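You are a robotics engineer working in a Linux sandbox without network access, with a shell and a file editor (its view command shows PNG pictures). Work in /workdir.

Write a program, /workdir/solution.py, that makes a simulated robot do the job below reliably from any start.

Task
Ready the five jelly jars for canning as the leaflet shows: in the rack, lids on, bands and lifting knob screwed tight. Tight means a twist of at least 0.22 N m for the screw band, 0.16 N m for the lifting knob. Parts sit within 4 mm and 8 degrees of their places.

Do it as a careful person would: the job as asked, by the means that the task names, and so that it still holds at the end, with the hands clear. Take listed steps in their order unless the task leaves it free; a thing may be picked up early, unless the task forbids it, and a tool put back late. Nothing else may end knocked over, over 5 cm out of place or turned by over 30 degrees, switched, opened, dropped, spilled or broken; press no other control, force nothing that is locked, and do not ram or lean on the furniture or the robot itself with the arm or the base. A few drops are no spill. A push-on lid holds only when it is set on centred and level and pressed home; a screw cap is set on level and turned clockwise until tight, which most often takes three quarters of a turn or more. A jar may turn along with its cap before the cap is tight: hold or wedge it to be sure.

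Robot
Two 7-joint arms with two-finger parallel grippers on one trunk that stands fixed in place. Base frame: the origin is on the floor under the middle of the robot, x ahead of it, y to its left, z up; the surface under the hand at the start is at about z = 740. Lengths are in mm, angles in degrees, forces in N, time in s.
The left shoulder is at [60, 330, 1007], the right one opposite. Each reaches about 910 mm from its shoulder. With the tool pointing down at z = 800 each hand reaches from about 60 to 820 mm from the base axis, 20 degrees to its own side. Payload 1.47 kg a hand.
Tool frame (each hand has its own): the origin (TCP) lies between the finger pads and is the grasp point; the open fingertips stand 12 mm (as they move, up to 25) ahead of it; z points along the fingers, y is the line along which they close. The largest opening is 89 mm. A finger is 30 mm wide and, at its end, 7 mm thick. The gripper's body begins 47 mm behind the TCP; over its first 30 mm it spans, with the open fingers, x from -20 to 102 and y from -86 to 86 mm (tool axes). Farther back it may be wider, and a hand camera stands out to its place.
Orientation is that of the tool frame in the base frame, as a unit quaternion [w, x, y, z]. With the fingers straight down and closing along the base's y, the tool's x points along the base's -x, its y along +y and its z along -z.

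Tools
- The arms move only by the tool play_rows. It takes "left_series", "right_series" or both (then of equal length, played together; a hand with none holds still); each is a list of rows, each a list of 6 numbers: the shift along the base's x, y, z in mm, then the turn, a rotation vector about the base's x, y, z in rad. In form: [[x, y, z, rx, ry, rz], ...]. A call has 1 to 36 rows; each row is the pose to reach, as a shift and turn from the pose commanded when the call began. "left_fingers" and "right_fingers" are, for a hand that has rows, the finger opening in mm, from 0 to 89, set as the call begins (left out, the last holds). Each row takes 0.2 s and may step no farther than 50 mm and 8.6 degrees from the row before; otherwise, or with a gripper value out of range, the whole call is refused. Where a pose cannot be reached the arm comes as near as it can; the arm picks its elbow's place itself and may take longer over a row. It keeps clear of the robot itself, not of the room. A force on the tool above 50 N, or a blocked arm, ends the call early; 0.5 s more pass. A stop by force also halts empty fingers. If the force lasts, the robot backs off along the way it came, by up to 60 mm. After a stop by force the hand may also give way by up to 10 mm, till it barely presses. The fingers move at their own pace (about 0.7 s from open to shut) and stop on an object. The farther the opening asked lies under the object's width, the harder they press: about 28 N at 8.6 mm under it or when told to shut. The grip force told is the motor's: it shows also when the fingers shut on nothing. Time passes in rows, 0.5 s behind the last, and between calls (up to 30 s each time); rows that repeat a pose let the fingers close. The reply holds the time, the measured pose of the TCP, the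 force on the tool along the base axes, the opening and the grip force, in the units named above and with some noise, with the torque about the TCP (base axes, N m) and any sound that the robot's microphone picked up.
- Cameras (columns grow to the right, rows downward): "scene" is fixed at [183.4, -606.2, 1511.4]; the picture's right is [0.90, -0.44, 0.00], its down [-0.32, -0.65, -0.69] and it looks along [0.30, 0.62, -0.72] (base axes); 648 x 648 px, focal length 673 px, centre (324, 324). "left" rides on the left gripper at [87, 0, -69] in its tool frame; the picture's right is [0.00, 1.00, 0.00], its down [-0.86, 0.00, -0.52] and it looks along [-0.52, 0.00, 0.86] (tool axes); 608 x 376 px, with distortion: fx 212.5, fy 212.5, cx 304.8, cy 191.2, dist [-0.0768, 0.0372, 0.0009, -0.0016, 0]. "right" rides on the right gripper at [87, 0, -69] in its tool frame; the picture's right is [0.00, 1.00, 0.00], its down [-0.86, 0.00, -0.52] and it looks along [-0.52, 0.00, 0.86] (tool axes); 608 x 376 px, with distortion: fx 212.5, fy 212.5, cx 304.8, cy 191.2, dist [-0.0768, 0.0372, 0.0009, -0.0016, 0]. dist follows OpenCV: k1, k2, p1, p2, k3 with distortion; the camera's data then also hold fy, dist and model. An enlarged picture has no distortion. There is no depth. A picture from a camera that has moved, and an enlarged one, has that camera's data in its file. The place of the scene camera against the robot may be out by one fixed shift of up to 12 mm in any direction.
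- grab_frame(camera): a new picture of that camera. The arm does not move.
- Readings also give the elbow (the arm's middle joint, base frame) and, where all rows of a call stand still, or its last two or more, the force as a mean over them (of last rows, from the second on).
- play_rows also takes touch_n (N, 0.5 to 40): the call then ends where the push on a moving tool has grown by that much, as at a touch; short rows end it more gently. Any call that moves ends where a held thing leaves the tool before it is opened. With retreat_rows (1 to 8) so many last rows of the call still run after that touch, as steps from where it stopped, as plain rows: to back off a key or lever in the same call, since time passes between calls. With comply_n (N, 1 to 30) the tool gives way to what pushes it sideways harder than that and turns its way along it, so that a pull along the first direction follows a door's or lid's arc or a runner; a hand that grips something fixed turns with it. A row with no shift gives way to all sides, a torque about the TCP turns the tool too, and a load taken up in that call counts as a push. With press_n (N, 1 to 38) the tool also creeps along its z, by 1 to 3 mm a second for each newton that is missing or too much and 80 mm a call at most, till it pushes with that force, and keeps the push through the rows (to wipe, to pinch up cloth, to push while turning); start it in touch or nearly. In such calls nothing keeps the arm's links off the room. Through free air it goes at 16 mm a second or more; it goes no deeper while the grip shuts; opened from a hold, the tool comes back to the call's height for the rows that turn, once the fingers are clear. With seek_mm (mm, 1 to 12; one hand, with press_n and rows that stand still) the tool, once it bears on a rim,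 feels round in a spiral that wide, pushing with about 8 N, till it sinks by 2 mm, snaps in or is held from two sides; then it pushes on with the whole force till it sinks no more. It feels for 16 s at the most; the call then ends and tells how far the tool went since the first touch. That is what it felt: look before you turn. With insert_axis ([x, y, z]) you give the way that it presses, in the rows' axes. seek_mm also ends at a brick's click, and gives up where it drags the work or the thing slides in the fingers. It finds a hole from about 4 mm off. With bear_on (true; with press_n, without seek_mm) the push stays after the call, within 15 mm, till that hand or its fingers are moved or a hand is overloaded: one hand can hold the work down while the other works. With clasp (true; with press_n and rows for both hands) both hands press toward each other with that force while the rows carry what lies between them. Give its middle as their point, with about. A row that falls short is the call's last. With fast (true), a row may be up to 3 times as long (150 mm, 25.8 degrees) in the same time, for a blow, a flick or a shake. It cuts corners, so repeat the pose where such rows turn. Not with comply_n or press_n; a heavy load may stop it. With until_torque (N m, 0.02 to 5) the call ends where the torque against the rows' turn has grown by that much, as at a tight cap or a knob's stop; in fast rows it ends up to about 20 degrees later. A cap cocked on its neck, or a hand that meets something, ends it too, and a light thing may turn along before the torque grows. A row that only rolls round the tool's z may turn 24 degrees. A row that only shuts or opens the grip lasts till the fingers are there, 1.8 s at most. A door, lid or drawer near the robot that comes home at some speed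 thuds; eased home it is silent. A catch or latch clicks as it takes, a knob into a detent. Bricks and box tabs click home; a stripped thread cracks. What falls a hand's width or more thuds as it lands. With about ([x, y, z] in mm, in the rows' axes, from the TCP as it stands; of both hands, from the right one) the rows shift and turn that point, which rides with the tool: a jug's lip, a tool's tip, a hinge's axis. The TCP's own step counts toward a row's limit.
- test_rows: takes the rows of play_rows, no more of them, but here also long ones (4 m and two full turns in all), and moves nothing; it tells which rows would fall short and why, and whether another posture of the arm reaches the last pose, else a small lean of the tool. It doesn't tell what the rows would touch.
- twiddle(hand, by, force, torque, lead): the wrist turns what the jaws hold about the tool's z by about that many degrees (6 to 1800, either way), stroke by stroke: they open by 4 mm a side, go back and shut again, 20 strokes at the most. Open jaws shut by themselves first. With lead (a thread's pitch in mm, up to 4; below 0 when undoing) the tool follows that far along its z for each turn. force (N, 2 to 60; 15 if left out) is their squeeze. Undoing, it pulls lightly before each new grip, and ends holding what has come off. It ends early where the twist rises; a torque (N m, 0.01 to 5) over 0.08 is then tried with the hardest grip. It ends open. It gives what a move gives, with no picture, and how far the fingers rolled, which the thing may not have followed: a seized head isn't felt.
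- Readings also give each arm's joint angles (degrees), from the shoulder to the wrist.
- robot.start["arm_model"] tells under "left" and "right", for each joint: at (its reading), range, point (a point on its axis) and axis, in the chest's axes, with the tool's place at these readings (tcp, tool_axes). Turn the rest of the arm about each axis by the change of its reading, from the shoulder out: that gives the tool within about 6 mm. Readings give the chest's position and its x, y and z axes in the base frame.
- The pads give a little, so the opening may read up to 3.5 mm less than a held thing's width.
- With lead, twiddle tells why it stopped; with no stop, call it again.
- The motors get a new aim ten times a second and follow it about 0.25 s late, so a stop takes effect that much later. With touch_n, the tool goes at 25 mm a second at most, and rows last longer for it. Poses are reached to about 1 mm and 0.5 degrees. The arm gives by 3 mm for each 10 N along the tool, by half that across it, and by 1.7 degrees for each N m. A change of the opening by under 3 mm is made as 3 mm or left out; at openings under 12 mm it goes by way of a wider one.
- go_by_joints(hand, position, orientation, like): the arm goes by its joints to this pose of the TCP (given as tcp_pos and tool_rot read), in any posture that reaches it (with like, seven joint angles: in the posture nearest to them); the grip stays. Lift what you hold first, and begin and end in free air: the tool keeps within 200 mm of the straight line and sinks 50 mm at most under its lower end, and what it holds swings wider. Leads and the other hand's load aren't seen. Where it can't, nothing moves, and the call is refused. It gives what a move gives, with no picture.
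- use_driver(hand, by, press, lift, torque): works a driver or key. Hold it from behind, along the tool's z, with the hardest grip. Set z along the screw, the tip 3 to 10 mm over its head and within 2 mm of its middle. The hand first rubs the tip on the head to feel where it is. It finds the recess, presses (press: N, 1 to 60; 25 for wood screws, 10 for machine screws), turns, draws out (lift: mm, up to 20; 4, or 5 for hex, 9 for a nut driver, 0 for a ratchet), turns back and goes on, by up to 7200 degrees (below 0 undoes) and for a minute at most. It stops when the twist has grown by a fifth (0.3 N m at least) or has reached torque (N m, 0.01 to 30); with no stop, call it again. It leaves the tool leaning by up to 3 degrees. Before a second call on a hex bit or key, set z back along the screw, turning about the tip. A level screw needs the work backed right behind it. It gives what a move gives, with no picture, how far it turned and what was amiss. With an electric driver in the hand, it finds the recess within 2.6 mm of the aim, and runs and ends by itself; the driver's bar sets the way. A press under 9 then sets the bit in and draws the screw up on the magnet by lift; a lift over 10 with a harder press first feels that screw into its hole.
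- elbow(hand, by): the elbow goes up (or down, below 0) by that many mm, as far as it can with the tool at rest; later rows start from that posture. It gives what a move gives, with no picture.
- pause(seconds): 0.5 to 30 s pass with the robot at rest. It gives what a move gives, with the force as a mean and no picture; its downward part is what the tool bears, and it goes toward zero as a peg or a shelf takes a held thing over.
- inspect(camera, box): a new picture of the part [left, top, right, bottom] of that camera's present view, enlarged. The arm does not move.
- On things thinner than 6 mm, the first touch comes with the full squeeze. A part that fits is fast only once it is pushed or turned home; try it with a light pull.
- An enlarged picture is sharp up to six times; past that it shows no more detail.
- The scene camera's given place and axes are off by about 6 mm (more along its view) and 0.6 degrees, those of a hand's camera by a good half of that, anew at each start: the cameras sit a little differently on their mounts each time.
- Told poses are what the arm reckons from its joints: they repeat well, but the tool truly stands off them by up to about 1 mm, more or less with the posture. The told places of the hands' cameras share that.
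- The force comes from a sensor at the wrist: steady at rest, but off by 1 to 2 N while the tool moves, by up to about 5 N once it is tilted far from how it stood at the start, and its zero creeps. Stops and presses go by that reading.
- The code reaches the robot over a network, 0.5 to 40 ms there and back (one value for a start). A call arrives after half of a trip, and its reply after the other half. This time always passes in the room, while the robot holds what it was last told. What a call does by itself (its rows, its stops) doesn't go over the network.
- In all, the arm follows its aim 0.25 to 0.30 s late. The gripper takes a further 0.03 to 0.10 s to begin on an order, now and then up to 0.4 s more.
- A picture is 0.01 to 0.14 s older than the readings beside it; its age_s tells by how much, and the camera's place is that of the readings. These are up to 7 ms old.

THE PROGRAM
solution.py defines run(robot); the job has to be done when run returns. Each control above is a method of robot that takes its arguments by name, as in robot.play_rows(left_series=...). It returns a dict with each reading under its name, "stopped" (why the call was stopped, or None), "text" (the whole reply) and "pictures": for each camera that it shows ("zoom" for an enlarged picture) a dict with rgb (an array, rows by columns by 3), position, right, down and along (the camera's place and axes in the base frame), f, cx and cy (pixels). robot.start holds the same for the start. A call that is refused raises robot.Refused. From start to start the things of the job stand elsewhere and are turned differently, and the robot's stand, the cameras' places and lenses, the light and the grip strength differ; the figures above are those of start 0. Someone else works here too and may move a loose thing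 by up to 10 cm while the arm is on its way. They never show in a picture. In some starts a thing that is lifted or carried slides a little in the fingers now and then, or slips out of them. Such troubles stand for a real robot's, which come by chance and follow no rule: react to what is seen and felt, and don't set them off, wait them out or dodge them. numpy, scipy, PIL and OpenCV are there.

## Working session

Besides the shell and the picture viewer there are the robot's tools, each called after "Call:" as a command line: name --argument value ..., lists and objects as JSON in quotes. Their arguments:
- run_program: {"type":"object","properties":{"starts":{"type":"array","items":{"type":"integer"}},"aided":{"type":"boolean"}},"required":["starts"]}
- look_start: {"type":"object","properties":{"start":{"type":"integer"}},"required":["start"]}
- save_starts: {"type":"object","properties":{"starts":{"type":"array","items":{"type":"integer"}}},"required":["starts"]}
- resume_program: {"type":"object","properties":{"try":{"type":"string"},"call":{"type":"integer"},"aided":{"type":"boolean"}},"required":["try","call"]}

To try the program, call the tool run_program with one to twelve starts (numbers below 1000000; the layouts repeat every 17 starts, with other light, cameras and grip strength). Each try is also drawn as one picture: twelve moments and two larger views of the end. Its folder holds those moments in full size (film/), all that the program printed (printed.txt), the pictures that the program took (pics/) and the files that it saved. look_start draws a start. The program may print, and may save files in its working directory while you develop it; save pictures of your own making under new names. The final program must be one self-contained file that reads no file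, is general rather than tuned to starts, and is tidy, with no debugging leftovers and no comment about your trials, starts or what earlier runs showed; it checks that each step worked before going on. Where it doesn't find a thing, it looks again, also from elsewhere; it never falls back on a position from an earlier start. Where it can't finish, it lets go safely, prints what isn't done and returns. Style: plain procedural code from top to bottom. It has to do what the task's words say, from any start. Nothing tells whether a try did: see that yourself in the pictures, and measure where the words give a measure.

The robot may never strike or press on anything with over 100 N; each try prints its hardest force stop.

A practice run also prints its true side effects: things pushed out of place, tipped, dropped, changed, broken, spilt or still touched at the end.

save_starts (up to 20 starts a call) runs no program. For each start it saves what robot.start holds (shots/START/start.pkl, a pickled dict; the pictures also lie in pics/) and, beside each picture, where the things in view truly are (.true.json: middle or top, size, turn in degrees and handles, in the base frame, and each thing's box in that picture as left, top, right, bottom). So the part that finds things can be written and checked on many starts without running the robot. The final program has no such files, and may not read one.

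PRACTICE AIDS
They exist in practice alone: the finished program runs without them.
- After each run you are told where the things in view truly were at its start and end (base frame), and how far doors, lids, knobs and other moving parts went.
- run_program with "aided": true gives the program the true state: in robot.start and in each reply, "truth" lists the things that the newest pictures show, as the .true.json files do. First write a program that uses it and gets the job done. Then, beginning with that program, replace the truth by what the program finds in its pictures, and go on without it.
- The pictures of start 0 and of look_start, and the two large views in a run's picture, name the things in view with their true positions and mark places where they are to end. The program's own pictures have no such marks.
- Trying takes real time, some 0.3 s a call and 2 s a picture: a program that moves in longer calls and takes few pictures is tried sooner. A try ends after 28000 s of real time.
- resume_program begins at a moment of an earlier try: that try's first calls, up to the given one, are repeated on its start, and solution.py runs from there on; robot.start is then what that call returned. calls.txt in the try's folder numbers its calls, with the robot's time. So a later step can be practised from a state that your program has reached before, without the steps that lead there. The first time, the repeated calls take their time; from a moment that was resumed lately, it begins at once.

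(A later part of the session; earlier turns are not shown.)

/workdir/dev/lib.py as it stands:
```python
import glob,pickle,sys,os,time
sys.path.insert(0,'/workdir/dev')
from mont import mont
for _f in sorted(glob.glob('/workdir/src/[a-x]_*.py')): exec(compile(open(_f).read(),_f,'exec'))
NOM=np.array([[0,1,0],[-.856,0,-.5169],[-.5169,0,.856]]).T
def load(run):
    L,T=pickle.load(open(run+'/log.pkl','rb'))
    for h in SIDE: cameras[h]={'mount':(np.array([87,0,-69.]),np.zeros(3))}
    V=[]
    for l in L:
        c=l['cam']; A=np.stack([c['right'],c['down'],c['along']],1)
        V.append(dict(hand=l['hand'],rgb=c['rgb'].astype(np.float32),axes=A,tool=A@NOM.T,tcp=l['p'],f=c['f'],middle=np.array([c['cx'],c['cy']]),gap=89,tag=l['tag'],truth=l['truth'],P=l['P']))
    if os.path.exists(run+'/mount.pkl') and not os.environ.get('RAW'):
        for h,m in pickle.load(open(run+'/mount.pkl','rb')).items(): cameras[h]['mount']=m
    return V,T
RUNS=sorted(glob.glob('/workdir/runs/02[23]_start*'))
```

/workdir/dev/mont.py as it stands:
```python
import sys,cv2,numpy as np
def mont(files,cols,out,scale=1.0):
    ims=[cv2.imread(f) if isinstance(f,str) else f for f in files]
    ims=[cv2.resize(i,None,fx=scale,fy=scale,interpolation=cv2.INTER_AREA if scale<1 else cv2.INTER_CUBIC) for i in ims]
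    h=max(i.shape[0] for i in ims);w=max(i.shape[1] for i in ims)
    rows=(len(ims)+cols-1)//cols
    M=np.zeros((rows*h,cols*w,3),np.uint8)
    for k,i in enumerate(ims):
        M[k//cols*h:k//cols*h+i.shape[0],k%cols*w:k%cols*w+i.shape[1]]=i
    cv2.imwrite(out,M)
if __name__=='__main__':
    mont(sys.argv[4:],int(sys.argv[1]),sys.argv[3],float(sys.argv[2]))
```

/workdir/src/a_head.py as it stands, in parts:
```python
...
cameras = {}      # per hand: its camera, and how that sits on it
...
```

Call:
run_program --starts '[4,7,8]' --aided true

```text
start 4: the program ran to its end; ended at 1191 s after 795 calls; force stops 0; side effects: none; picture: runs/024_start4/film.png
truly, at the start (base frame, mm): canner rack middle [560.0, 40.0, 799.0], turned -90.0 degrees; plum jelly jar middle [530.0, 398.0, 783.0], turned -90.0 degrees; flat jar lid middle [547.0, -146.0, 763.0], turned -100.0 degrees; plum jelly jar middle [530.0, 310.0, 783.0], turned -90.0 degrees; flat jar lid middle [531.0, -233.0, 763.0], turned -100.0 degrees; plum jelly jar middle [541.0, 492.0, 776.0], turned -43.0 degrees; flat jar lid middle [515.0, -319.0, 763.0], turned -100.0 degrees; plum jelly jar middle [420.0, 337.0, 783.0], turned 50.0 degrees; flat jar lid middle [633.0, -162.0, 763.0], turned -100.0 degrees; plum jelly jar middle [649.0, 200.0, 783.0], turned 153.0 degrees; flat jar lid middle [617.0, -249.0, 763.0], turned -100.0 degrees; screw band middle [406.0, -23.0, 748.0], turned -179.0 degrees; screw band middle [385.0, -206.0, 752.0], turned 46.0 degrees; screw band middle [588.0, -367.0, 755.0], turned 77.0 degrees; screw band middle [554.0, 212.0, 755.0], turned -60.0 degrees; screw band middle [674.0, 350.0, 752.0], turned 51.0 degrees
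truly, at the end (base frame, mm): canner rack middle [560.0, 39.0, 799.0], turned -90.0 degrees; plum jelly jar middle [502.0, -3.0, 782.0], turned 168.0 degrees; flat jar lid middle [549.0, -146.0, 763.0], turned -100.0 degrees; plum jelly jar middle [634.0, 38.0, 782.0], turned -79.0 degrees; flat jar lid middle [533.0, -234.0, 763.0], turned -99.0 degrees; plum jelly jar middle [583.0, -30.0, 782.0], turned -36.0 degrees; flat jar lid middle [503.0, -2.0, 818.0], turned -50.0 degrees; plum jelly jar middle [501.0, 82.0, 782.0], turned 19.0 degrees; flat jar lid middle [586.0, 116.0, 820.0], turned -77.0 degrees; plum jelly jar middle [583.0, 110.0, 782.0], turned -157.0 degrees; flat jar lid middle [620.0, -250.0, 763.0], turned -100.0 degrees; screw band middle [406.0, -23.0, 748.0], turned -179.0 degrees; screw band middle [385.0, -206.0, 752.0], turned 46.0 degrees; screw band middle [588.0, -367.0, 755.0], turned 77.0 degrees; screw band middle [554.0, 212.0, 755.0], turned -60.0 degrees; screw band middle [674.0, 350.0, 752.0], turned 51.0 degrees
nd} is in place")
<run_path>.Trouble: not every lid is in place




                                                                                                                                                                                                                                                                                                                                                                                                                                                                                                                                                                                                                                                                                                                                                                                                                                                                                                                                                                                                                                                                                                                                                                                                                                                                                                          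                                                                                                                                                                                                                                                                                                                                                                                                                                                                                                                                                                                                                                                                                                                                                                                                                                                                                                                                                                                                                                                                                                                                                                                      
[1191|795] END [1, 2, 1, 2, 1]

start 7: the program ran to its end; ended at 307 s after 260 calls; force stops 0; side effects: jelly jar0 is still touched; picture: runs/024_start7/film.png
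truly, at the start (base frame, mm): canner rack middle [696.0, 47.0, 799.0], turned -93.0 degrees; plum jelly jar middle [701.0, 406.0, 783.0], turned -95.0 degrees; flat jar lid middle [704.0, -145.0, 763.0], turned -92.0 degrees; plum jelly jar middle [693.0, 318.0, 783.0], turned -95.0 degrees; flat jar lid middle [701.0, -233.0, 763.0], turned -92.0 degrees; plum jelly jar middle [678.0, 244.0, 783.0], turned 162.0 degrees; flat jar lid middle [698.0, -321.0, 763.0], turned -92.0 degrees; plum jelly jar middle [778.0, 260.0, 783.0], turned 160.0 degrees; flat jar lid middle [792.0, -148.0, 763.0], turned -92.0 degrees; plum jelly jar middle [534.0, 130.0, 776.0], turned -168.0 degrees; flat jar lid middle [789.0, -236.0, 763.0], turned -92.0 degrees; screw band middle [628.0, -120.0, 755.0], turned 25.0 degrees; screw band middle [613.0, -231.0, 755.0], turned 88.0 degrees; screw band middle [578.0, -329.0, 755.0], turned -156.0 degrees; screw band middle [801.0, 442.0, 754.0], turned -33.0 degrees; screw band middle [616.0, 337.0, 755.0], turned 17.0 degrees
truly, at the end (base frame, mm): canner rack middle [696.0, 47.0, 799.0], turned -93.0 degrees; plum jelly jar middle [696.0, 409.0, 784.0], turned -93.0 degrees; flat jar lid middle [704.0, -145.0, 763.0], turned -92.0 degrees; plum jelly jar middle [639.0, 93.0, 782.0], turned -161.0 degrees; flat jar lid middle [701.0, -233.0, 763.0], turned -92.0 degrees; plum jelly jar middle [635.0, 7.0, 782.0], turned 81.0 degrees; flat jar lid middle [698.0, -321.0, 763.0], turned -92.0 degrees; plum jelly jar middle [720.0, 116.0, 782.0], turned -164.0 degrees; flat jar lid middle [792.0, -148.0, 763.0], turned -92.0 degrees; plum jelly jar middle [534.0, 130.0, 776.0], turned -168.0 degrees; flat jar lid middle [789.0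, -236.0, 763.0], turned -92.0 degrees; screw band middle [628.0, -120.0, 755.0], turned 25.0 degrees; screw band middle [613.0, -231.0, 755.0], turned 88.0 degrees; screw band middle [578.0, -329.0, 755.0], turned -156.0 degrees; screw band middle [801.0, 442.0, 754.0], turned -33.0 degrees; screw band middle [616.0, 337.0, 755.0], turned 17.0 degrees
} hand fell short")
<run_path>.Trouble: the left hand fell short




                                                                                                                                                                                                                                                                                                                                                                                                                                                                                                                                                                                                                                                                                                                                                                                                                                                                                                                                                                                                                                                                                                                                                                                                                                                                                                                                                                                                                                                                                                                                                                                                                                                                                                                                                                                                                                                                                                                                                                                                                                                        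                                                                                                                                                                                                                                                                                                                                                                                                                                        
[307|260] END [0, 0, 1, 1, 0]

start 8: the program ran to its end; ended at 290 s after 231 calls; force stops 0; side effects: none; picture: runs/024_start8/film.png
truly, at the start (base frame, mm): canner rack middle [660.0, 40.0, 799.0], turned -90.0 degrees; plum jelly jar middle [630.0, 398.0, 783.0], turned -90.0 degrees; flat jar lid middle [641.0, -172.0, 763.0], turned -90.0 degrees; plum jelly jar middle [630.0, 310.0, 783.0], turned -90.0 degrees; flat jar lid middle [642.0, -260.0, 763.0], turned -90.0 degrees; plum jelly jar middle [770.0, 353.0, 781.0], turned 125.0 degrees; flat jar lid middle [642.0, -348.0, 763.0], turned -90.0 degrees; plum jelly jar middle [652.0, 521.0, 776.0], turned -26.0 degrees; flat jar lid middle [729.0, -172.0, 763.0], turned -90.0 degrees; plum jelly jar middle [674.0, 210.0, 783.0], turned -34.0 degrees; flat jar lid middle [730.0, -260.0, 763.0], turned -90.0 degrees; screw band middle [553.0, -173.0, 755.0], turned 90.0 degrees; screw band middle [534.0, -258.0, 755.0], turned 8.0 degrees; screw band middle [496.0, -63.0, 748.0], turned 10.0 degrees; screw band middle [499.0, 130.0, 748.0], turned -165.0 degrees; screw band middle [491.0, 224.0, 753.0], turned 125.0 degrees
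truly, at the end (base frame, mm): canner rack middle [660.0, 40.0, 799.0], turned -90.0 degrees; plum jelly jar middle [601.0, 83.0, 782.0], turned -136.0 degrees; flat jar lid middle [641.0, -172.0, 763.0], turned -90.0 degrees; plum jelly jar middle [601.0, -3.0, 782.0], turned -75.0 degrees; flat jar lid middle [642.0, -260.0, 763.0], turned -90.0 degrees; plum jelly jar middle [734.0, 40.0, 782.0], turned 100.0 degrees; flat jar lid middle [642.0, -348.0, 763.0], turned -90.0 degrees; plum jelly jar middle [683.0, -29.0, 782.0], turned -74.0 degrees; flat jar lid middle [729.0, -172.0, 763.0], turned -90.0 degrees; plum jelly jar middle [683.0, 110.0, 782.0], turned -13.0 degrees; flat jar lid middle [730.0, -260.0, 763.0], turned -90.0 degrees; screw band middle [553.0, -173.0, 755.0], turned 90.0 degrees; screw band middle [534.0, -258.0, 755.0], turned 8.0 degrees; screw band middle [496.0, -63.0, 748.0], turned 10.0 degrees; screw band middle [499.0, 130.0, 748.0], turned -165.0 degrees; screw band middle [491.0, 224.0, 753.0], turned 125.0 degrees
n_path>.Trouble: no jar that can be brought to the rack is found




                                                                                                                                                                                                                                                                                                                                                                                                                                                                                                                                                                                                                                                                                                                                                                                                                                                                                                                                                                                                                                                                                                                                                                                                                                                                                                        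                                                                                                                                                                                                                                                                                                                                                                                                                                                                                                                                                                                                                                                                                                                                                                                                                                                                                                                                                                                                                                                                                                                                                                                        
[290|231] END [0, 1, 1, 1, 1]
```

```bash
cd /workdir; cut -c1-210 runs/024_start4/printed.txt | head -190
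```

```text
[15|20] leaflet [5000 5000  823  805  787  775  763  751  751  751  859  979]
[22|23]    rack l 67 [553.7  34.4 746.   -0.1] (array([-6.3, -5.6]), -90.0)
[25|25]    rack l 66 [560.9  33.1 746.   -0.1] (array([ 0.9, -6.9]), -90.0)
[28|27]    rack l 83 [568.1  41.1 746.    0. ] (array([8.1, 1.1]), -90.0)
[31|29]    rack l 67 [563.   51.4 746.   -0.1] (array([ 3. , 11.4]), -90.0)
[34|31]    rack l 67 [554.7  49.5 746.   -0.2] (array([-5.3,  9.5]), -90.0)
[34|31] mount [ 86.6   3.4 -77.6] [-0.3  0.4 -0.1] [559.6  41.4 745.9   0.1] 0.19
[42|35]    rack r 66 [562.9  46.6 746.    0.4] (array([2.9, 6.6]), -90.0)
[45|37]    rack r 67 [556.   45.2 746.    0.3] (array([-4. ,  5.2]), -90.0)
[48|39]    rack r 83 [554.8  38.7 746.    0.4] (array([-5.2, -1.3]), -90.0)
[51|41]    rack r 64 [559.4  34.9 746.    0.4] (array([-0.6, -5.1]), -90.0)
[54|43]    rack r 64 [565.7  36.  746.    0.3] (array([ 5.7, -4. ]), -90.0)
[54|43] mount [ 87.4   3.3 -66.1] [ 0.6 -0.1  0.4] [560.5  40.1 745.8  -0. ] 0.2
[54|43] stock jar [[540, 492], [418, 338], [530, 310], [648, 200], [528, 400]]
[54|43] stock lid [[618, -248], [532, -232], [516, -320], [546, -146], [634, -162]]
[54|43] stock band [[554, 212], [590, -368], [674, 352], [384, -206], [408, -22]]
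[54|43] stock knob [[374, 456]]
[54|43] == state scene
[86|57]    jar l q0.99 [528.8 310.8 818.6] d[-1.2  0.8  9.6] tilt 0.0 err [-1.3  0.8 -0.4] t0
[86|57] pick jar left 0
[88|59]    jar l q0.99 [528.9 310.8 818.8] d[0.2 0.  0.2] tilt 0.1 err [-1.1  0.8 -0.2] t0
[92|61]    feel False [-0.2  0.5  0. ] [-0.2, 0.2, 0.6]
[94|63]    gap 54.1 [-22  12  25 127  -7  41 -24]
[94|63] put 0
[97|65]    rack l 75 [559.6  41.7 746.    0.1] (array([-0.4,  1.7]), -90.0)
[100|67]    jar l q0.98 NOT FOUND near [632.7  42.2 857. ]
[100|67]    held moved [0. 0. 0.] 0.0
[105|70]    feel True [0.1 0.3 4.5] [0.1, 0.2, -1.4]
[109|74]    jar l q0.98 [632.9  41.6 817.4] d[ 0.3 -0.2 -0.6] tilt 0.1 err [-0.2  0.6 -0.6] t0
[113|76]    jar l q0.58 [539.1 491.5 803.3] d[-0.9 -0.5 -5.7] tilt 13.6 err [ 6.2  1.8 -7.7] t0
[113|76] pick jar left 0
[116|78]    jar l q0.53 NOT FOUND near [539.1 491.5 803.3]
[121|82] stock jar [[418, 338], [648, 200], [528, 400], [541, 491]]
[121|82]    gap 88.3 [-46 -15  33 136  -4  40  38]
[125|84]    jar l q0.61 [645.5 202.9 811.9] d[-2.5  2.9  2.9] tilt 5.8 err [-3.3  6.5 -6.9] t0
[125|84] pick jar left 0
[127|86]    jar l q0.60 [645.1 203.7 812.6] d[-0.4  0.8  0.7] tilt 4.3 err [-4.   6.4 -6.3] t0
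[131|88]    feel False [ 0.2 -0.9 -0. ] [-0.3, 0.4, 0.4]
[134|90]    gap 56.0 [-14  40  36  92 -33  59  21]
[134|90] put 4
[138|92]    rack l 64 [559.2  41.3 746.    0. ] (array([-0.8,  1.3]), -90.0)
[140|94]    jar l q0.62 NOT FOUND near [581.  -28.3 857.2]
[140|94]    held moved [0. 0. 0.] 0.0
[144|97]    feel True [ 0.5  1.3 15.9] [0.2, 0.6, -1.1]
[146|99]    rack l 63 [559.2  40.3 746.    0.2] (array([-0.8,  1.3]), -90.0)
[149|101]    jar l q0.59 NOT FOUND near [581.7 -28.5 857.3]
[149|101]    held moved [0. 0. 0.] 0.0
[153|104]    feel True [ 0.7 -0.3 19.3] [-0.5, 0.0, -1.8]
[156|106]    rack l 63 [559.5  40.3 746.    0.1] (array([-0.5,  1.3]), -90.0)
[158|108]    jar l q0.61 NOT FOUND near [582.  -28.6 857.7]
[158|108]    held moved [0. 0. 0.] 0.0
[163|111]    feel True [-0.1  0.1 18.7] [-0.7, 0.1, -1.6]
Trying again: the jar does not go into its place.
[170|113]    feel True [1.2 0.5 3.2] [0.1, 0.0, -1.3]
[179|120]    jar l q0.98 [418.8 337.6 819. ] d[ 0.8 -0.4 10. ] tilt 0.1 err [-1.3  0.5 -0. ] t0
[179|120] pick jar left 0
[181|122]    jar l q0.97 [418.8 337.7 818.9] d[ 0.1  0.1 -0.1] tilt 0.1 err [-1.2  0.6 -0.1] t0
[185|124]    feel False [-0.3  0.4 -0.1] [-0.3, -0.2, 0.2]
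[188|126]    gap 54.7 [-12  -7  11 150   2  36  -2]
[188|126] put 2
[191|128]    rack l 69 [559.7  40.7 746.    0.2] (array([-0.3,  1.7]), -90.0)
[193|130]    jar l q0.99 [500.   84.1 857.5] d[-0.1  0.  -0.2] tilt 0.1 err [-1.   1.  -0.5] t0
[193|130]    held moved [-0.1 -0.   0.2] 0.1
[199|133]    feel True [ 0.3 -0.1  4.4] [-0.3, 0.1, -1.6]
[203|137]    jar l q0.98 [500.6  83.  817.7] d[ 0.1 -0.3 -0.3] tilt 0.1 err [-0.4  1.  -0.3] t0
[205|139]    jar l q0.99 [649.7 205.1 818.4] d[4.6 1.4 5.8] tilt 0.2 err [-1.4  1.2 -0.6] t0
[205|139] pick jar left 0
[208|141]    jar l q0.99 [649.7 205.1 818.8] d[-0.  -0.1  0.4] tilt 0.1 err [-1.3  1.1 -0.2] t0
[212|143]    feel False [ 0.3 -0.1  0.8] [-0.4, -0.5, 0.6]
[214|145]    gap 54.4 [ -5  35  21  92 -15  54 -20]
[214|145] put 1
[217|147]    rack l 65 [559.7  40.8 746.    0.3] (array([-0.3,  1.8]), -90.0)
[219|149]    jar l q0.97 NOT FOUND near [581.3 109.8 857.6]
[219|149]    held moved [0. 0. 0.] 0.0
[225|152]    feel True [0.2 0.4 5.2] [-0.4, 0.0, -1.3]
[229|156]    jar l q0.92 [582.8 110.3 817.6] d[ 0.8 -0.1 -0.4] tilt 0.1 err [-0.3  1.3 -0.4] t0
[231|158]    jar l q1.00 [528.7 398.6 818.8] d[ 0.7 -1.4  9.8] tilt 0.2 err [-1.5  0.5 -0.2] t0
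[231|158] pick jar left 0
[234|160]    jar l q0.99 [528.7 398.8 818.8] d[0.1 0.2 0.1] tilt 0.1 err [-1.2  0.8 -0.2] t0
[237|162]    feel False [-0.6  0.4  0. ] [0.0, -0.1, 0.3]
[240|164]    gap 54.7 [-14  12   5 126  -1  41  15]
[240|164] put 3
[244|166]    rack l 53 [559.5  40.4 746.    0.2] (array([-0.5,  1.4]), -90.0)
[247|168]    jar l q0.96 NOT FOUND near [500.3  -2.3 857.8]
[247|168]    held moved [0. 0. 0.] 0.0
[252|171]    feel True [ 0.4 -0.4  4.7] [0.1, 0.1, -1.9]
[256|175]    jar l q0.93 [501.1  -3.3 817.7] d[ 0.5 -0.6 -0.3] tilt 0.2 err [ 0.1  1.8 -0.3] t0
[260|177]    jar l q0.55 [538.9 491.5 802.6] d[-2.2  0.  -6.4] tilt 13.5 err [ 6.   1.8 -8.4] t0
[260|177] pick jar left 0
[262|179]    jar l q0.64 [540.  491.8 804.5] d[1.2 0.3 1.9] tilt 14.0 err [ 7.5  1.8 -6.4] t0
[266|181]    feel False [0.2 0.4 0.4] [0.0, 0.5, 0.4]
[269|183]    gap 54.7 [-18  14   0 132   2  20  -1]
[269|183] put 4
[272|185]    rack l 53 [559.9  40.6 746.    0.3] (array([-0.1,  1.6]), -90.0)
[275|187]    jar l q0.47 NOT FOUND near [582.  -27.2 858.1]
[275|187]    held moved [0. 0. 0.] 0.0
[280|190]    feel True [ 1.2  0.2 16.1] [0.2, 0.4, -0.8]
[282|192]    rack l 53 [559.8  40.8 746.    0.3] (array([-0.2,  1.8]), -90.0)
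[284|194]    jar l q0.46 NOT FOUND near [582.9 -28.5 857.9]
[284|194]    held moved [0. 0. 0.] 0.0
[289|197]    feel True [ 0.8  0.2 16.3] [-0.2, 0.0, -1.0]
[292|199]    rack l 53 [559.8  40.5 746.    0.2] (array([-0.2,  1.5]), -90.0)
[294|201]    jar l q0.49 NOT FOUND near [582.1 -28.5 857.9]
[294|201]    held moved [0. 0. 0.] 0.0
[299|204]    feel True [ 0.4  0.6 16.4] [0.3, -0.2, -1.1]
Trying again: the jar does not go into its place.
[306|206]    feel True [0.8 0.  3.1] [0.3, 0.0, -1.7]
[315|213]    jar l q0.56 [540.1 490.6 802.8] d[ 0.1 -1.3 -1.7] tilt 13.5 err [ 6.2  1.9 -8.2] t0
[315|213] pick jar left 0
[318|215]    jar l q0.45 NOT FOUND near [540.1 490.6 802.8]
[324|219] stock jar [[542, 490]]
[324|219]    gap 89.0 [-24 -13  12 135 -13  41  45]
[327|221]    jar l q0.56 [540.2 490.9 803.1] d[-1.9  0.3 -5.9] tilt 13.6 err [ 6.4  2.  -7.8] t0
[327|221] pick jar left 0
[329|223]    jar l q0.66 [541.4 491.  804.5] d[1.2 0.2 1.4] tilt 13.8 err [ 7.8  2.1 -6.4] t0
[333|225]    feel False [ 0.1  0.  -0.6] [-0.1, 0.0, 0.4]
[335|227]    gap 54.7 [-24  14   5 132  -1  19   0]
[335|227] put 4
[339|229]    rack l 53 [559.8  40.6 746.    0.2] (array([-0.2,  1.6]), -90.0)
[342|231]    jar l q0.49 NOT FOUND near [581.7 -28.1 857.3]
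[342|231]    held moved [0. 0. 0.] 0.0
[347|234]    feel True [ 0.2  0.5 16.5] [0.1, -0.6, -1.1]
[349|236]    rack l 54 [559.9  40.5 746.    0.2] (array([-0.1,  1.5]), -90.0)
[352|238]    jar l q0.55 NOT FOUND near [582.3 -28.8 858.3]
[352|238]    held moved [0. 0. 0.] 0.0
[357|241]    feel True [ 0.6  0.5 16.2] [0.0, 0.0, -0.8]
[359|243]    rack l 53 [559.6  40.6 746.    0.2] (array([-0.4,  1.6]), -90.0)
[362|245]    jar l q0.49 NOT FOUND near [582.2 -29.4 858.7]
[362|245]    held moved [0. 0. 0.] 0.0
[366|248]    feel True [ 0.3  0.5 16.5] [0.1, 0.1, -0.9]
Trying again: the jar does not go into its place.
[374|250]    feel True [0.1 0.2 3.2] [0.3, -0.1, -1.8]
[382|257]    jar l q0.56 [538.6 489.9 801.5] d[-2.8 -1.1 -3. ] tilt 7.7 err [  0.2   1.4 -10.2] t0
[382|257] pick jar left 0
[385|259]    jar l q0.59 [540.1 489.  802.5] d[ 1.5 -0.9  1. ] tilt 7.4 err [-0.5  3.  -9.2] t0
[389|261]    feel False [-0.1 -0.1  0.1] [0.2, -0.2, 0.2]
[391|263]    gap 56.0 [-15  15  -3 127   1  29  29]
[391|263] put 4
[395|265]    rack l 52 [559.7  40.8 746.    0.2] (array([-0.3,  1.8]), -90.0)
[397|267]    jar l q0.48 NOT FOUND near [582.5 -28.2 858. ]
[397|267]    held moved [0. 0. 0.] 0.0
[402|270]    feel True [ 1.3 -0.8 11.4] [2.0, -2.1, -0.9]
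[404|272]    rack l 52 [559.9  40.6 746.    0.2] (array([-0.1,  1.6]), -90.0)
[407|274]    jar l q0.50 NOT FOUND near [582.5 -29.3 857.9]
[407|274]    held moved [0. 0. 0.] 0.0
[412|277]    feel True [ 0.6 -0.8  9.6] [0.9, -1.0, -1.5]
[415|279]    rack l 52 [559.5  40.5 746.    0.2] (array([-0.5,  1.5]), -90.0)
[417|281]    jar l q0.97 NOT FOUND near [582.6 -28.9 858.5]
[417|281]    held moved [0. 0. 0.] 0.0
[423|284]    feel False [ 0.7 -0.5 -0.4] [0.4, -1.9, -1.8]
Trying again: the jar does not go into its place.
[430|286]    feel True [-0.6  0.4  6.3] [0.1, 0.2, -2.1]
[439|293]    jar l q0.60 [545.1 492.4 803.1] d[5.  3.4 0.6] tilt 13.6 err [ 6.3  2.4 -7.9] t0
[439|293] pick jar left 0
[442|295]    jar l q0.66 [544.4 493.9 802.4] d[-0.7  1.6 -0.7] tilt 7.0 err [ 1.3  0.1 -9.3] t0
[446|297]    feel False [-0.   0.1  0.6] [0.0, 0.0, 0.4]
[449|299]    gap 56.0 [-21  14   2 131   2  20 -32]
[449|299] put 4
[452|301]    rack l 52 [559.7  40.9 746.    0.2] (array([-0.3,  1.9]), -90.0)
[454|303]    jar l q0.63 NOT FOUND near [582.7 -28.1 857.4]
[454|303]    held moved [0. 0. 0.] 0.0
[459|306]    feel True [ 0.8 -0.1 13.2] [0.1, 0.3, -1.6]
[462|308]    rack l 54 [559.8  40.7 746.    0.2] (array([-0.2,  1.7]), -90.0)
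[464|310]    jar l q0.62 [582.5 -24.1 861.9] d[-0.2  4.3  4. ] tilt 9.9 err [-5.7  5.3 -4.6] t9
[464|310]    held moved [-0.2 -4.3 -4.1] 9.9
[468|313]    feel True [ 0.3 -0.5 20.4] [0.0, 0.1, -1.5]
[470|315]    rack l 52 [559.8  40.6 746.    0.2] (array([-0.2,  1.6]), -90.0)
[473|317]    jar l q0.99 [584.8 -29.8 862.5] d[ 2.7 -1.7  5.2] tilt 4.6 err [-0.1  1.5 -0.4] t5
[473|317]    held moved [ 4.1  1.3 -4.3] 4.3
[479|320]    feel True [ 1.  -0.4  4.7] [0.2, 0.2, -1.1]
[482|324]    jar l q0.91 [583.9 -29.5 818.1] d[ 1.2 -0.8  0.1] tilt 0.1 err [-0.1  1.4  0.1] t0
[482|324] == state jar
[486|326]    lid l q0.81 [ 545.5 -144.5  763.7] d[-0.5  1.5 -0.3] tilt 3.6 err [-1.4  1.5 -1.8] t0
[486|326] pick lid left 0
[488|328]    lid l q0.86 [ 546.3 -145.2  764.5] d[ 0.8 -0.8  0.8] tilt 0.6 err [-0.7  0.8 -1. ] t0
[491|330]    feel False [ 0.7  0.2 -1.1] [0.0, 0.3, -0.2]
[494|332]    gap 48.3 [ 27  53  27  70 -28  59  14]
[494|332] put 0
[497|334]    jar l q0.57 [638.2  41.4 818.5] d[5.4 0.5 0.5] tilt 6.6 err [1.1 1.7 0.7] t0
[499|336]    lid l q0.86 [635.   40.6 837.9] d[-3.3 -0.  -2.9] tilt 2.3 err [-4.   0.5 -4.6] t2
[499|336]    held moved [-3.5 -0.2  2.7] 2.1
[503|339]    feel True [-0.2 -0.5  9.1] [0.2, 0.2, 0.9]
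[504|341]    jar l q0.58 [638.7  41.6 818.5] d[5.9 0.7 0.5] tilt 6.9 err [0.4 1.6 0.8] t0
[506|343]    lid l q0.85 [638.2  41.3 840.6] d[-0.1 -0.  -0.1] tilt 0.4 err [-3.8  1.3 -3.9] t0
[506|343]    held moved [-0.1  0.   0.1] 0.2
[510|346]    feel True [ 0.4 -0.2  9.3] [0.1, 0.2, 0.4]
[512|348]    jar l q0.56 [639.5  41.5 821.9] d[6.7 0.6 3.9] tilt 3.3 err [ 4.9 -0.4  4. ] t0
[514|350]    lid l q0.85 [639.8  42.4 841.1] d[-0.  0. -0.] tilt 0.5 err [-4.2  1.5 -4.4] t0
[514|350]    held moved [-0. -0.  0.] 0.1
[518|353]    feel True [ 0.4 -0.7  9.5] [0.2, -0.2, 0.5]
```

```bash
cd /workdir/dev && cat >> lib.py <<'E'
def views(run):
    run=glob.glob(f'/workdir/runs/{run}*')[0]; out={}
    for v in pickle.load(open(run+'/views.pkl','rb')):
        v['rgb']=cv2.imdecode(v['rgb'],1).astype(np.float32); out[v['n']]=v
    return out
def use(v):
    cameras.setdefault(v['hand'],{})['mount']=v['mount']; return v
def tile(v,txt=''):
    im=v['rgb'][...,::-1].astype(np.uint8).copy(); cv2.putText(im,f"{v['n']} {txt}",(2,20),0,.7,(0,255,0),2); return im
E
cat > show.py <<'E'
from lib import *
V=views(sys.argv[1]); mont([tile(V[int(n)]) for n in sys.argv[2:]],3,'/workdir/tmp/m.png',.7)
E
python show.py 024_start4 67 76 84 94 334 336 341 348 65; cut -c1-210 ../runs/024_start4/printed.txt | sed -n '190,300p'
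```

```text
[518|353]    feel True [ 0.4 -0.7  9.5] [0.2, -0.2, 0.5]
Trying again: the lid does not go into its place.
[524|355]    feel True [ 0.6 -0.4  3. ] [0.4, -0.1, 0.5]
[535|362]    lid r q0.93 [ 617.4 -249.1  764.3] d[-0.6 -1.1  0.3] tilt 1.7 err [ 0.3 -0.  -1.2] t0
[535|362] pick lid right 0
[538|364]    lid r q0.87 [ 617.2 -249.2  764.4] d[-0.2 -0.1  0.1] tilt 2.0 err [ 0.1 -0.2 -1.1] t0
[540|366]    feel False [ 0.4 -0.5 -0.5] [-0.4, -0.1, -0.6]
[543|368]    gap 49.3 [  3  30   5 105  -3  44  17]
[543|368] put 4
[548|370]    jar r q0.52 NOT FOUND near [582.6 -28.7 818. ]
[551|372]    rack r 40 [560.6  39.4 746.    0.2] (array([0.6, 0.4]), -90.0)
[554|374]    jar r q0.54 NOT FOUND near [583.3 -29.9 818. ]
[557|376]    rack r 41 [560.6  39.1 746.    0.1] (array([0.6, 0.1]), -90.0)
[560|378]    jar r q0.53 NOT FOUND near [583.3 -30.2 818. ]
[563|380]    rack r 39 [560.5  39.3 746.    0.1] (array([0.5, 0.3]), -90.0)
Trying again: the place for the lid can't be seen.
[569|382]    feel True [-0.2 -0.4  2.8] [-0.4, 0.0, 0.0]
[580|389]    lid r q0.76 [ 528.9 -233.3  761.7] d[-3.1 -1.3 -2.3] tilt 3.1 err [-2.1 -0.4 -3.8] t0
[580|389] pick lid right 8
[583|391]    lid r q0.87 [ 530.8 -233.3  764.6] d[ 1.9 -0.   2.9] tilt 1.2 err [-0.3 -0.3 -0.9] t0
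[586|393]    feel False [ 0.3  0.3 -0.7] [-0.4, 0.0, -0.6]
[588|395]    gap 48.6 [  1  14  10 133  -7  25  -8]
[588|395] put 0
[591|397]    jar r q0.57 [638.4  39.4 821.2] d[ 4.9 -0.   3.2] tilt 5.7 err [5.6 2.8 3.4] t0
[593|399]    lid r q0.82 [638.2  38.3 839.6] d[-0.4 -0.5 -1. ] tilt 3.4 err [-1.  -0.6 -1.9] t2
[593|399]    held moved [-0.5  0.5  1. ] 3.6
[597|402]    feel True [-0.1  0.1 11.4] [-0.4, 0.4, -0.3]
[599|404]    jar r q0.60 [638.1  39.8 822.7] d[4.5 0.4 4.7] tilt 9.2 err [ 5.8 -4.7  5.1] t0
[601|406]    lid r q0.80 [637.7  39.3 840.4] d[-0.3 -0.1 -0.4] tilt 0.8 err [-0.3 -0.6 -3.1] t3
[601|406]    held moved [-0.3  0.1  0.3] 0.5
[605|409]    feel True [ 0.1 -0.1 11.1] [-0.6, 0.2, -0.7]
[607|411]    jar r q0.59 [638.1  39.7 822.4] d[4.5 0.2 4.4] tilt 9.3 err [ 5.5 -5.   4.8] t0
[609|413]    lid r q0.82 [637.9  40.2 841.1] d[0.  0.  0.1] tilt 0.3 err [-1.1 -0.8 -2.4] t3
[609|413]    held moved [ 0.  -0.  -0.1] 0.1
[613|416]    feel True [ 0.   0.3 11. ] [-0.3, 0.1, -0.4]
Trying again: the lid does not go into its place.
[619|418]    feel True [0.5 0.  3.3] [-0.2, 0.0, -0.6]
[629|425]    lid r q0.95 [ 617.5 -250.5  764.8] d[ 0.3 -1.2  0.3] tilt 1.2 err [ 0.4 -0.5 -0.7] t0
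[629|425] pick lid right 0
[631|427]    lid r q0.93 [ 617.3 -250.5  764.5] d[-0.2  0.  -0.2] tilt 2.0 err [ 0.2 -0.5 -1. ] t0
[634|429]    feel False [ 0.4 -0.   0.3] [-0.4, 0.1, -0.8]
[637|431]    gap 48.3 [ -4  30  13 105  -9  44  -8]
[637|431] put 3
[640|433]    jar r q0.91 [501.3  -5.5 817.8] d[-0.3 -1.7 -0.2] tilt 0.3 err [ 0.2 -1.3 -0.2] t0
[642|435]    lid r q0.74 [500.4  -6.8 839.5] d[-0.6 -1.  -1.1] tilt 3.2 err [-0.7 -1.9 -2. ] t0
[642|435]    held moved [-1.1  0.5  1.1] 2.9
[646|438]    feel True [-0.1  0.6 10.3] [-0.6, -0.4, 0.0]
[647|440]    jar r q0.91 [501.7  -4.6 817.3] d[ 0.1 -0.8 -0.7] tilt 0.4 err [-0.6 -0.4 -0.7] t0
[649|442]    lid r q0.74 [501.   -5.4 840.3] d[-0.9 -0.5 -0.2] tilt 1.6 err [-0.9 -1.4 -3.2] t3
[649|442]    held moved [-1.  -0.1  0.1] 1.5
[653|445]    feel True [ 0.2 -0.8  9.9] [-0.4, 0.4, -0.3]
[654|447]    jar r q0.90 [502.3  -4.4 817.5] d[ 0.7 -0.6 -0.5] tilt 0.4 err [ 0.1 -0.2 -0.5] t0
[656|449]    lid r q0.87 [502.7  -3.8 841.6] d[1.1 0.6 0.4] tilt 1.7 err [-0.3 -0.9 -1.9] t1
[656|449]    held moved [ 1.2  0.1 -0.3] 1.4
[660|452]    feel True [ 0.8  0.3 10.1] [-0.7, -0.4, -0.1]
Trying again: the lid does not go into its place.
[666|454]    feel True [0.2 0.2 3.1] [-0.2, 0.0, -0.3]
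[676|461]    lid r q0.93 [ 514.5 -319.8  764.2] d[-1.5  0.2  0.2] tilt 1.3 err [-0.5 -0.8 -1.3] t0
[676|461] pick lid right 0
[679|463]    lid r q0.93 [ 514.6 -319.5  765.3] d[0.  0.3 1.1] tilt 0.0 err [-0.4 -0.5 -0.2] t0
[682|465]    feel False [ 0.4 -0.5 -0.4] [-0.5, -0.1, -0.6]
[684|467]    gap 49.3 [-11  13  12 131  -5  35  19]
[684|467] put 3
[687|469]    jar r q0.93 [502.6  -4.5 817.5] d[ 1.  -0.7 -0.5] tilt 0.3 err [ 0.4 -0.4 -0.5] t0
[690|471]    lid r q0.89 [502.7  -5.6 839.3] d[-0.2 -0.7 -1.5] tilt 2.7 err [-0.4 -0.7 -2.2] t1
[690|471]    held moved [-0.5  0.4  1.5] 2.7
[693|474]    feel True [-0.2  0.1  9.4] [-0.6, 0.0, 0.1]
[695|476]    jar r q0.90 [502.6  -4.2 817.8] d[ 1.  -0.4 -0.2] tilt 0.3 err [ 0.4 -0.1 -0.2] t0
[697|478]    lid r q0.75 [501.1  -4.1 839.9] d[-1.3 -0.8 -0.7] tilt 0.9 err [-1.9 -2.1 -2.6] t3
[697|478]    held moved [-1.5 -0.1  0.7] 1.1
[701|481]    feel True [0.  0.2 8.1] [-0.2, -0.2, -0.7]
[702|483]    jar r q0.90 [502.4  -4.2 817.4] d[ 0.9 -0.4 -0.6] tilt 0.4 err [ 0.2 -0.2 -0.6] t0
[704|485]    lid r q0.88 [503.4  -3.1 841.8] d[1.3 0.8 0.7] tilt 0.9 err [-0.6 -1.1 -2.7] t2
[704|485]    held moved [ 1.5  0.1 -0.6] 1.0
[709|488]    feel True [0.4 1.1 3.2] [-0.4, -0.3, -0.2]
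[713|492]    lid r q0.82 [502.7  -3.3 817.5] d[ 1.1  0.5 -2.5] tilt 2.1 err [-0.4 -1.3 -3. ] t0
[716|494]    lid r q0.87 [ 632.2 -162.4  762.9] d[-1.8 -0.4 -1.1] tilt 3.5 err [-0.8 -0.6 -2.6] t0
[716|494] pick lid right 8
[719|496]    lid r q1.00 [ 633.9 -162.5  765.5] d[ 1.7 -0.   2.6] tilt 0.4 err [ 0.9 -0.4 -0. ] t0
[721|498]    feel False [-0.7  0.1  0.3] [-0.3, -0.3, -0.8]
[724|500]    gap 48.3 [ -3  33  21 104 -17  38 -19]
[724|500] put 1
[727|502]    jar r q0.57 [584.2 112.6 819.6] d[1.2 3.8 1.6] tilt 11.0 err [7.7 1.5 2.2] t0
[729|504]    lid r q0.57 [582.9 107.1 837. ] d[-1.7 -4.4 -3.1] tilt 1.9 err [-2.1 -4.8 -4.5] t3
[729|504]    held moved [-5.  -0.1  2.6] 2.0
[733|507]    feel True [0.3 0.5 7.2] [-0.4, -0.4, 0.1]
[737|511]    lid r q0.83 [586.1 115.3 820.5] d[3.2 6.6 0.5] tilt 4.0 err [ 0.2 -0.5 -2. ] t6
[740|513]    lid r q0.89 [ 548.  -146.7  764.6] d[ 1.7 -1.4  0.1] tilt 0.9 err [-0.  -0.6 -0.9] t0
[740|513] pick lid right 0
[743|515]    lid r q0.93 [ 547.7 -146.7  764.2] d[-0.3 -0.1 -0.4] tilt 2.2 err [-0.4 -0.7 -1.3] t0
[746|517]    feel False [ 0.7 -0.2  0.3] [-0.2, -0.2, -0.6]
[749|519]    gap 49.3 [  7  23  13 116  -8  40  36]
[749|519] put 4
[753|521]    jar r q0.51 NOT FOUND near [583.3 -30.1 818. ]
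[757|523]    rack r 40 [560.8  39.4 746.    0.1] (array([0.8, 0.4]), -90.0)
[760|525]    jar r q0.58 [582.6 -24.8 822.1] d[-0.8  5.1  4.1] tilt 5.6 err [-4.3  8.1  4.3] t0
[761|527]    lid r q0.90 [583.2 -27.6 839.2] d[ 1.2 -3.2 -1.5] tilt 0.7 err [ 1.2 -3.6 -3.3] t1
[761|527]    held moved [-3.4  0.4  1.5] 0.3
[765|530]    feel True [0.1 0.4 8.7] [-0.2, -0.3, -0.4]
[767|532]    jar r q0.58 [582.5 -25.1 822. ] d[-1.   4.9  4. ] tilt 5.5 err [-4.4  7.7  4.1] t0
[769|534]    lid r q0.90 [582.3 -24.9 840.9] d[-0.  0.  0.] tilt 0.2 err [ 1.3 -3.9 -2.6] t0
[769|534]    held moved [ 0. -0. -0.] 0.1
[773|537]    feel True [0.6 0.4 9. ] [0.0, -0.3, -0.5]
[775|539]    jar r q0.58 [582.4 -24.9 821.6] d[-1.1  5.1  3.6] tilt 5.3 err [-4.3  7.   3.7] t0
[777|541]    lid r q0.90 [582.8 -25.  841.2] d[0. 0. 0.] tilt 0.2 err [ 1.8 -4.  -3.3] t0
[777|541]    held moved [ 0.   0.1 -0. ] 0.1
[782|544]    feel True [0.2 0.1 8.8] [-0.2, -0.5, -0.2]
Trying again: the lid does not go into its place.
[790|547]    feel True [0.5 0.3 2.9] [0.1, -0.3, -0.5]
[800|554]    lid r q0.87 [ 530.8 -233.5  762.9] d[-0.  -0.2 -1.8] tilt 2.7 err [-0.3 -0.5 -2.6] t0
[800|554] pick lid right 0
```

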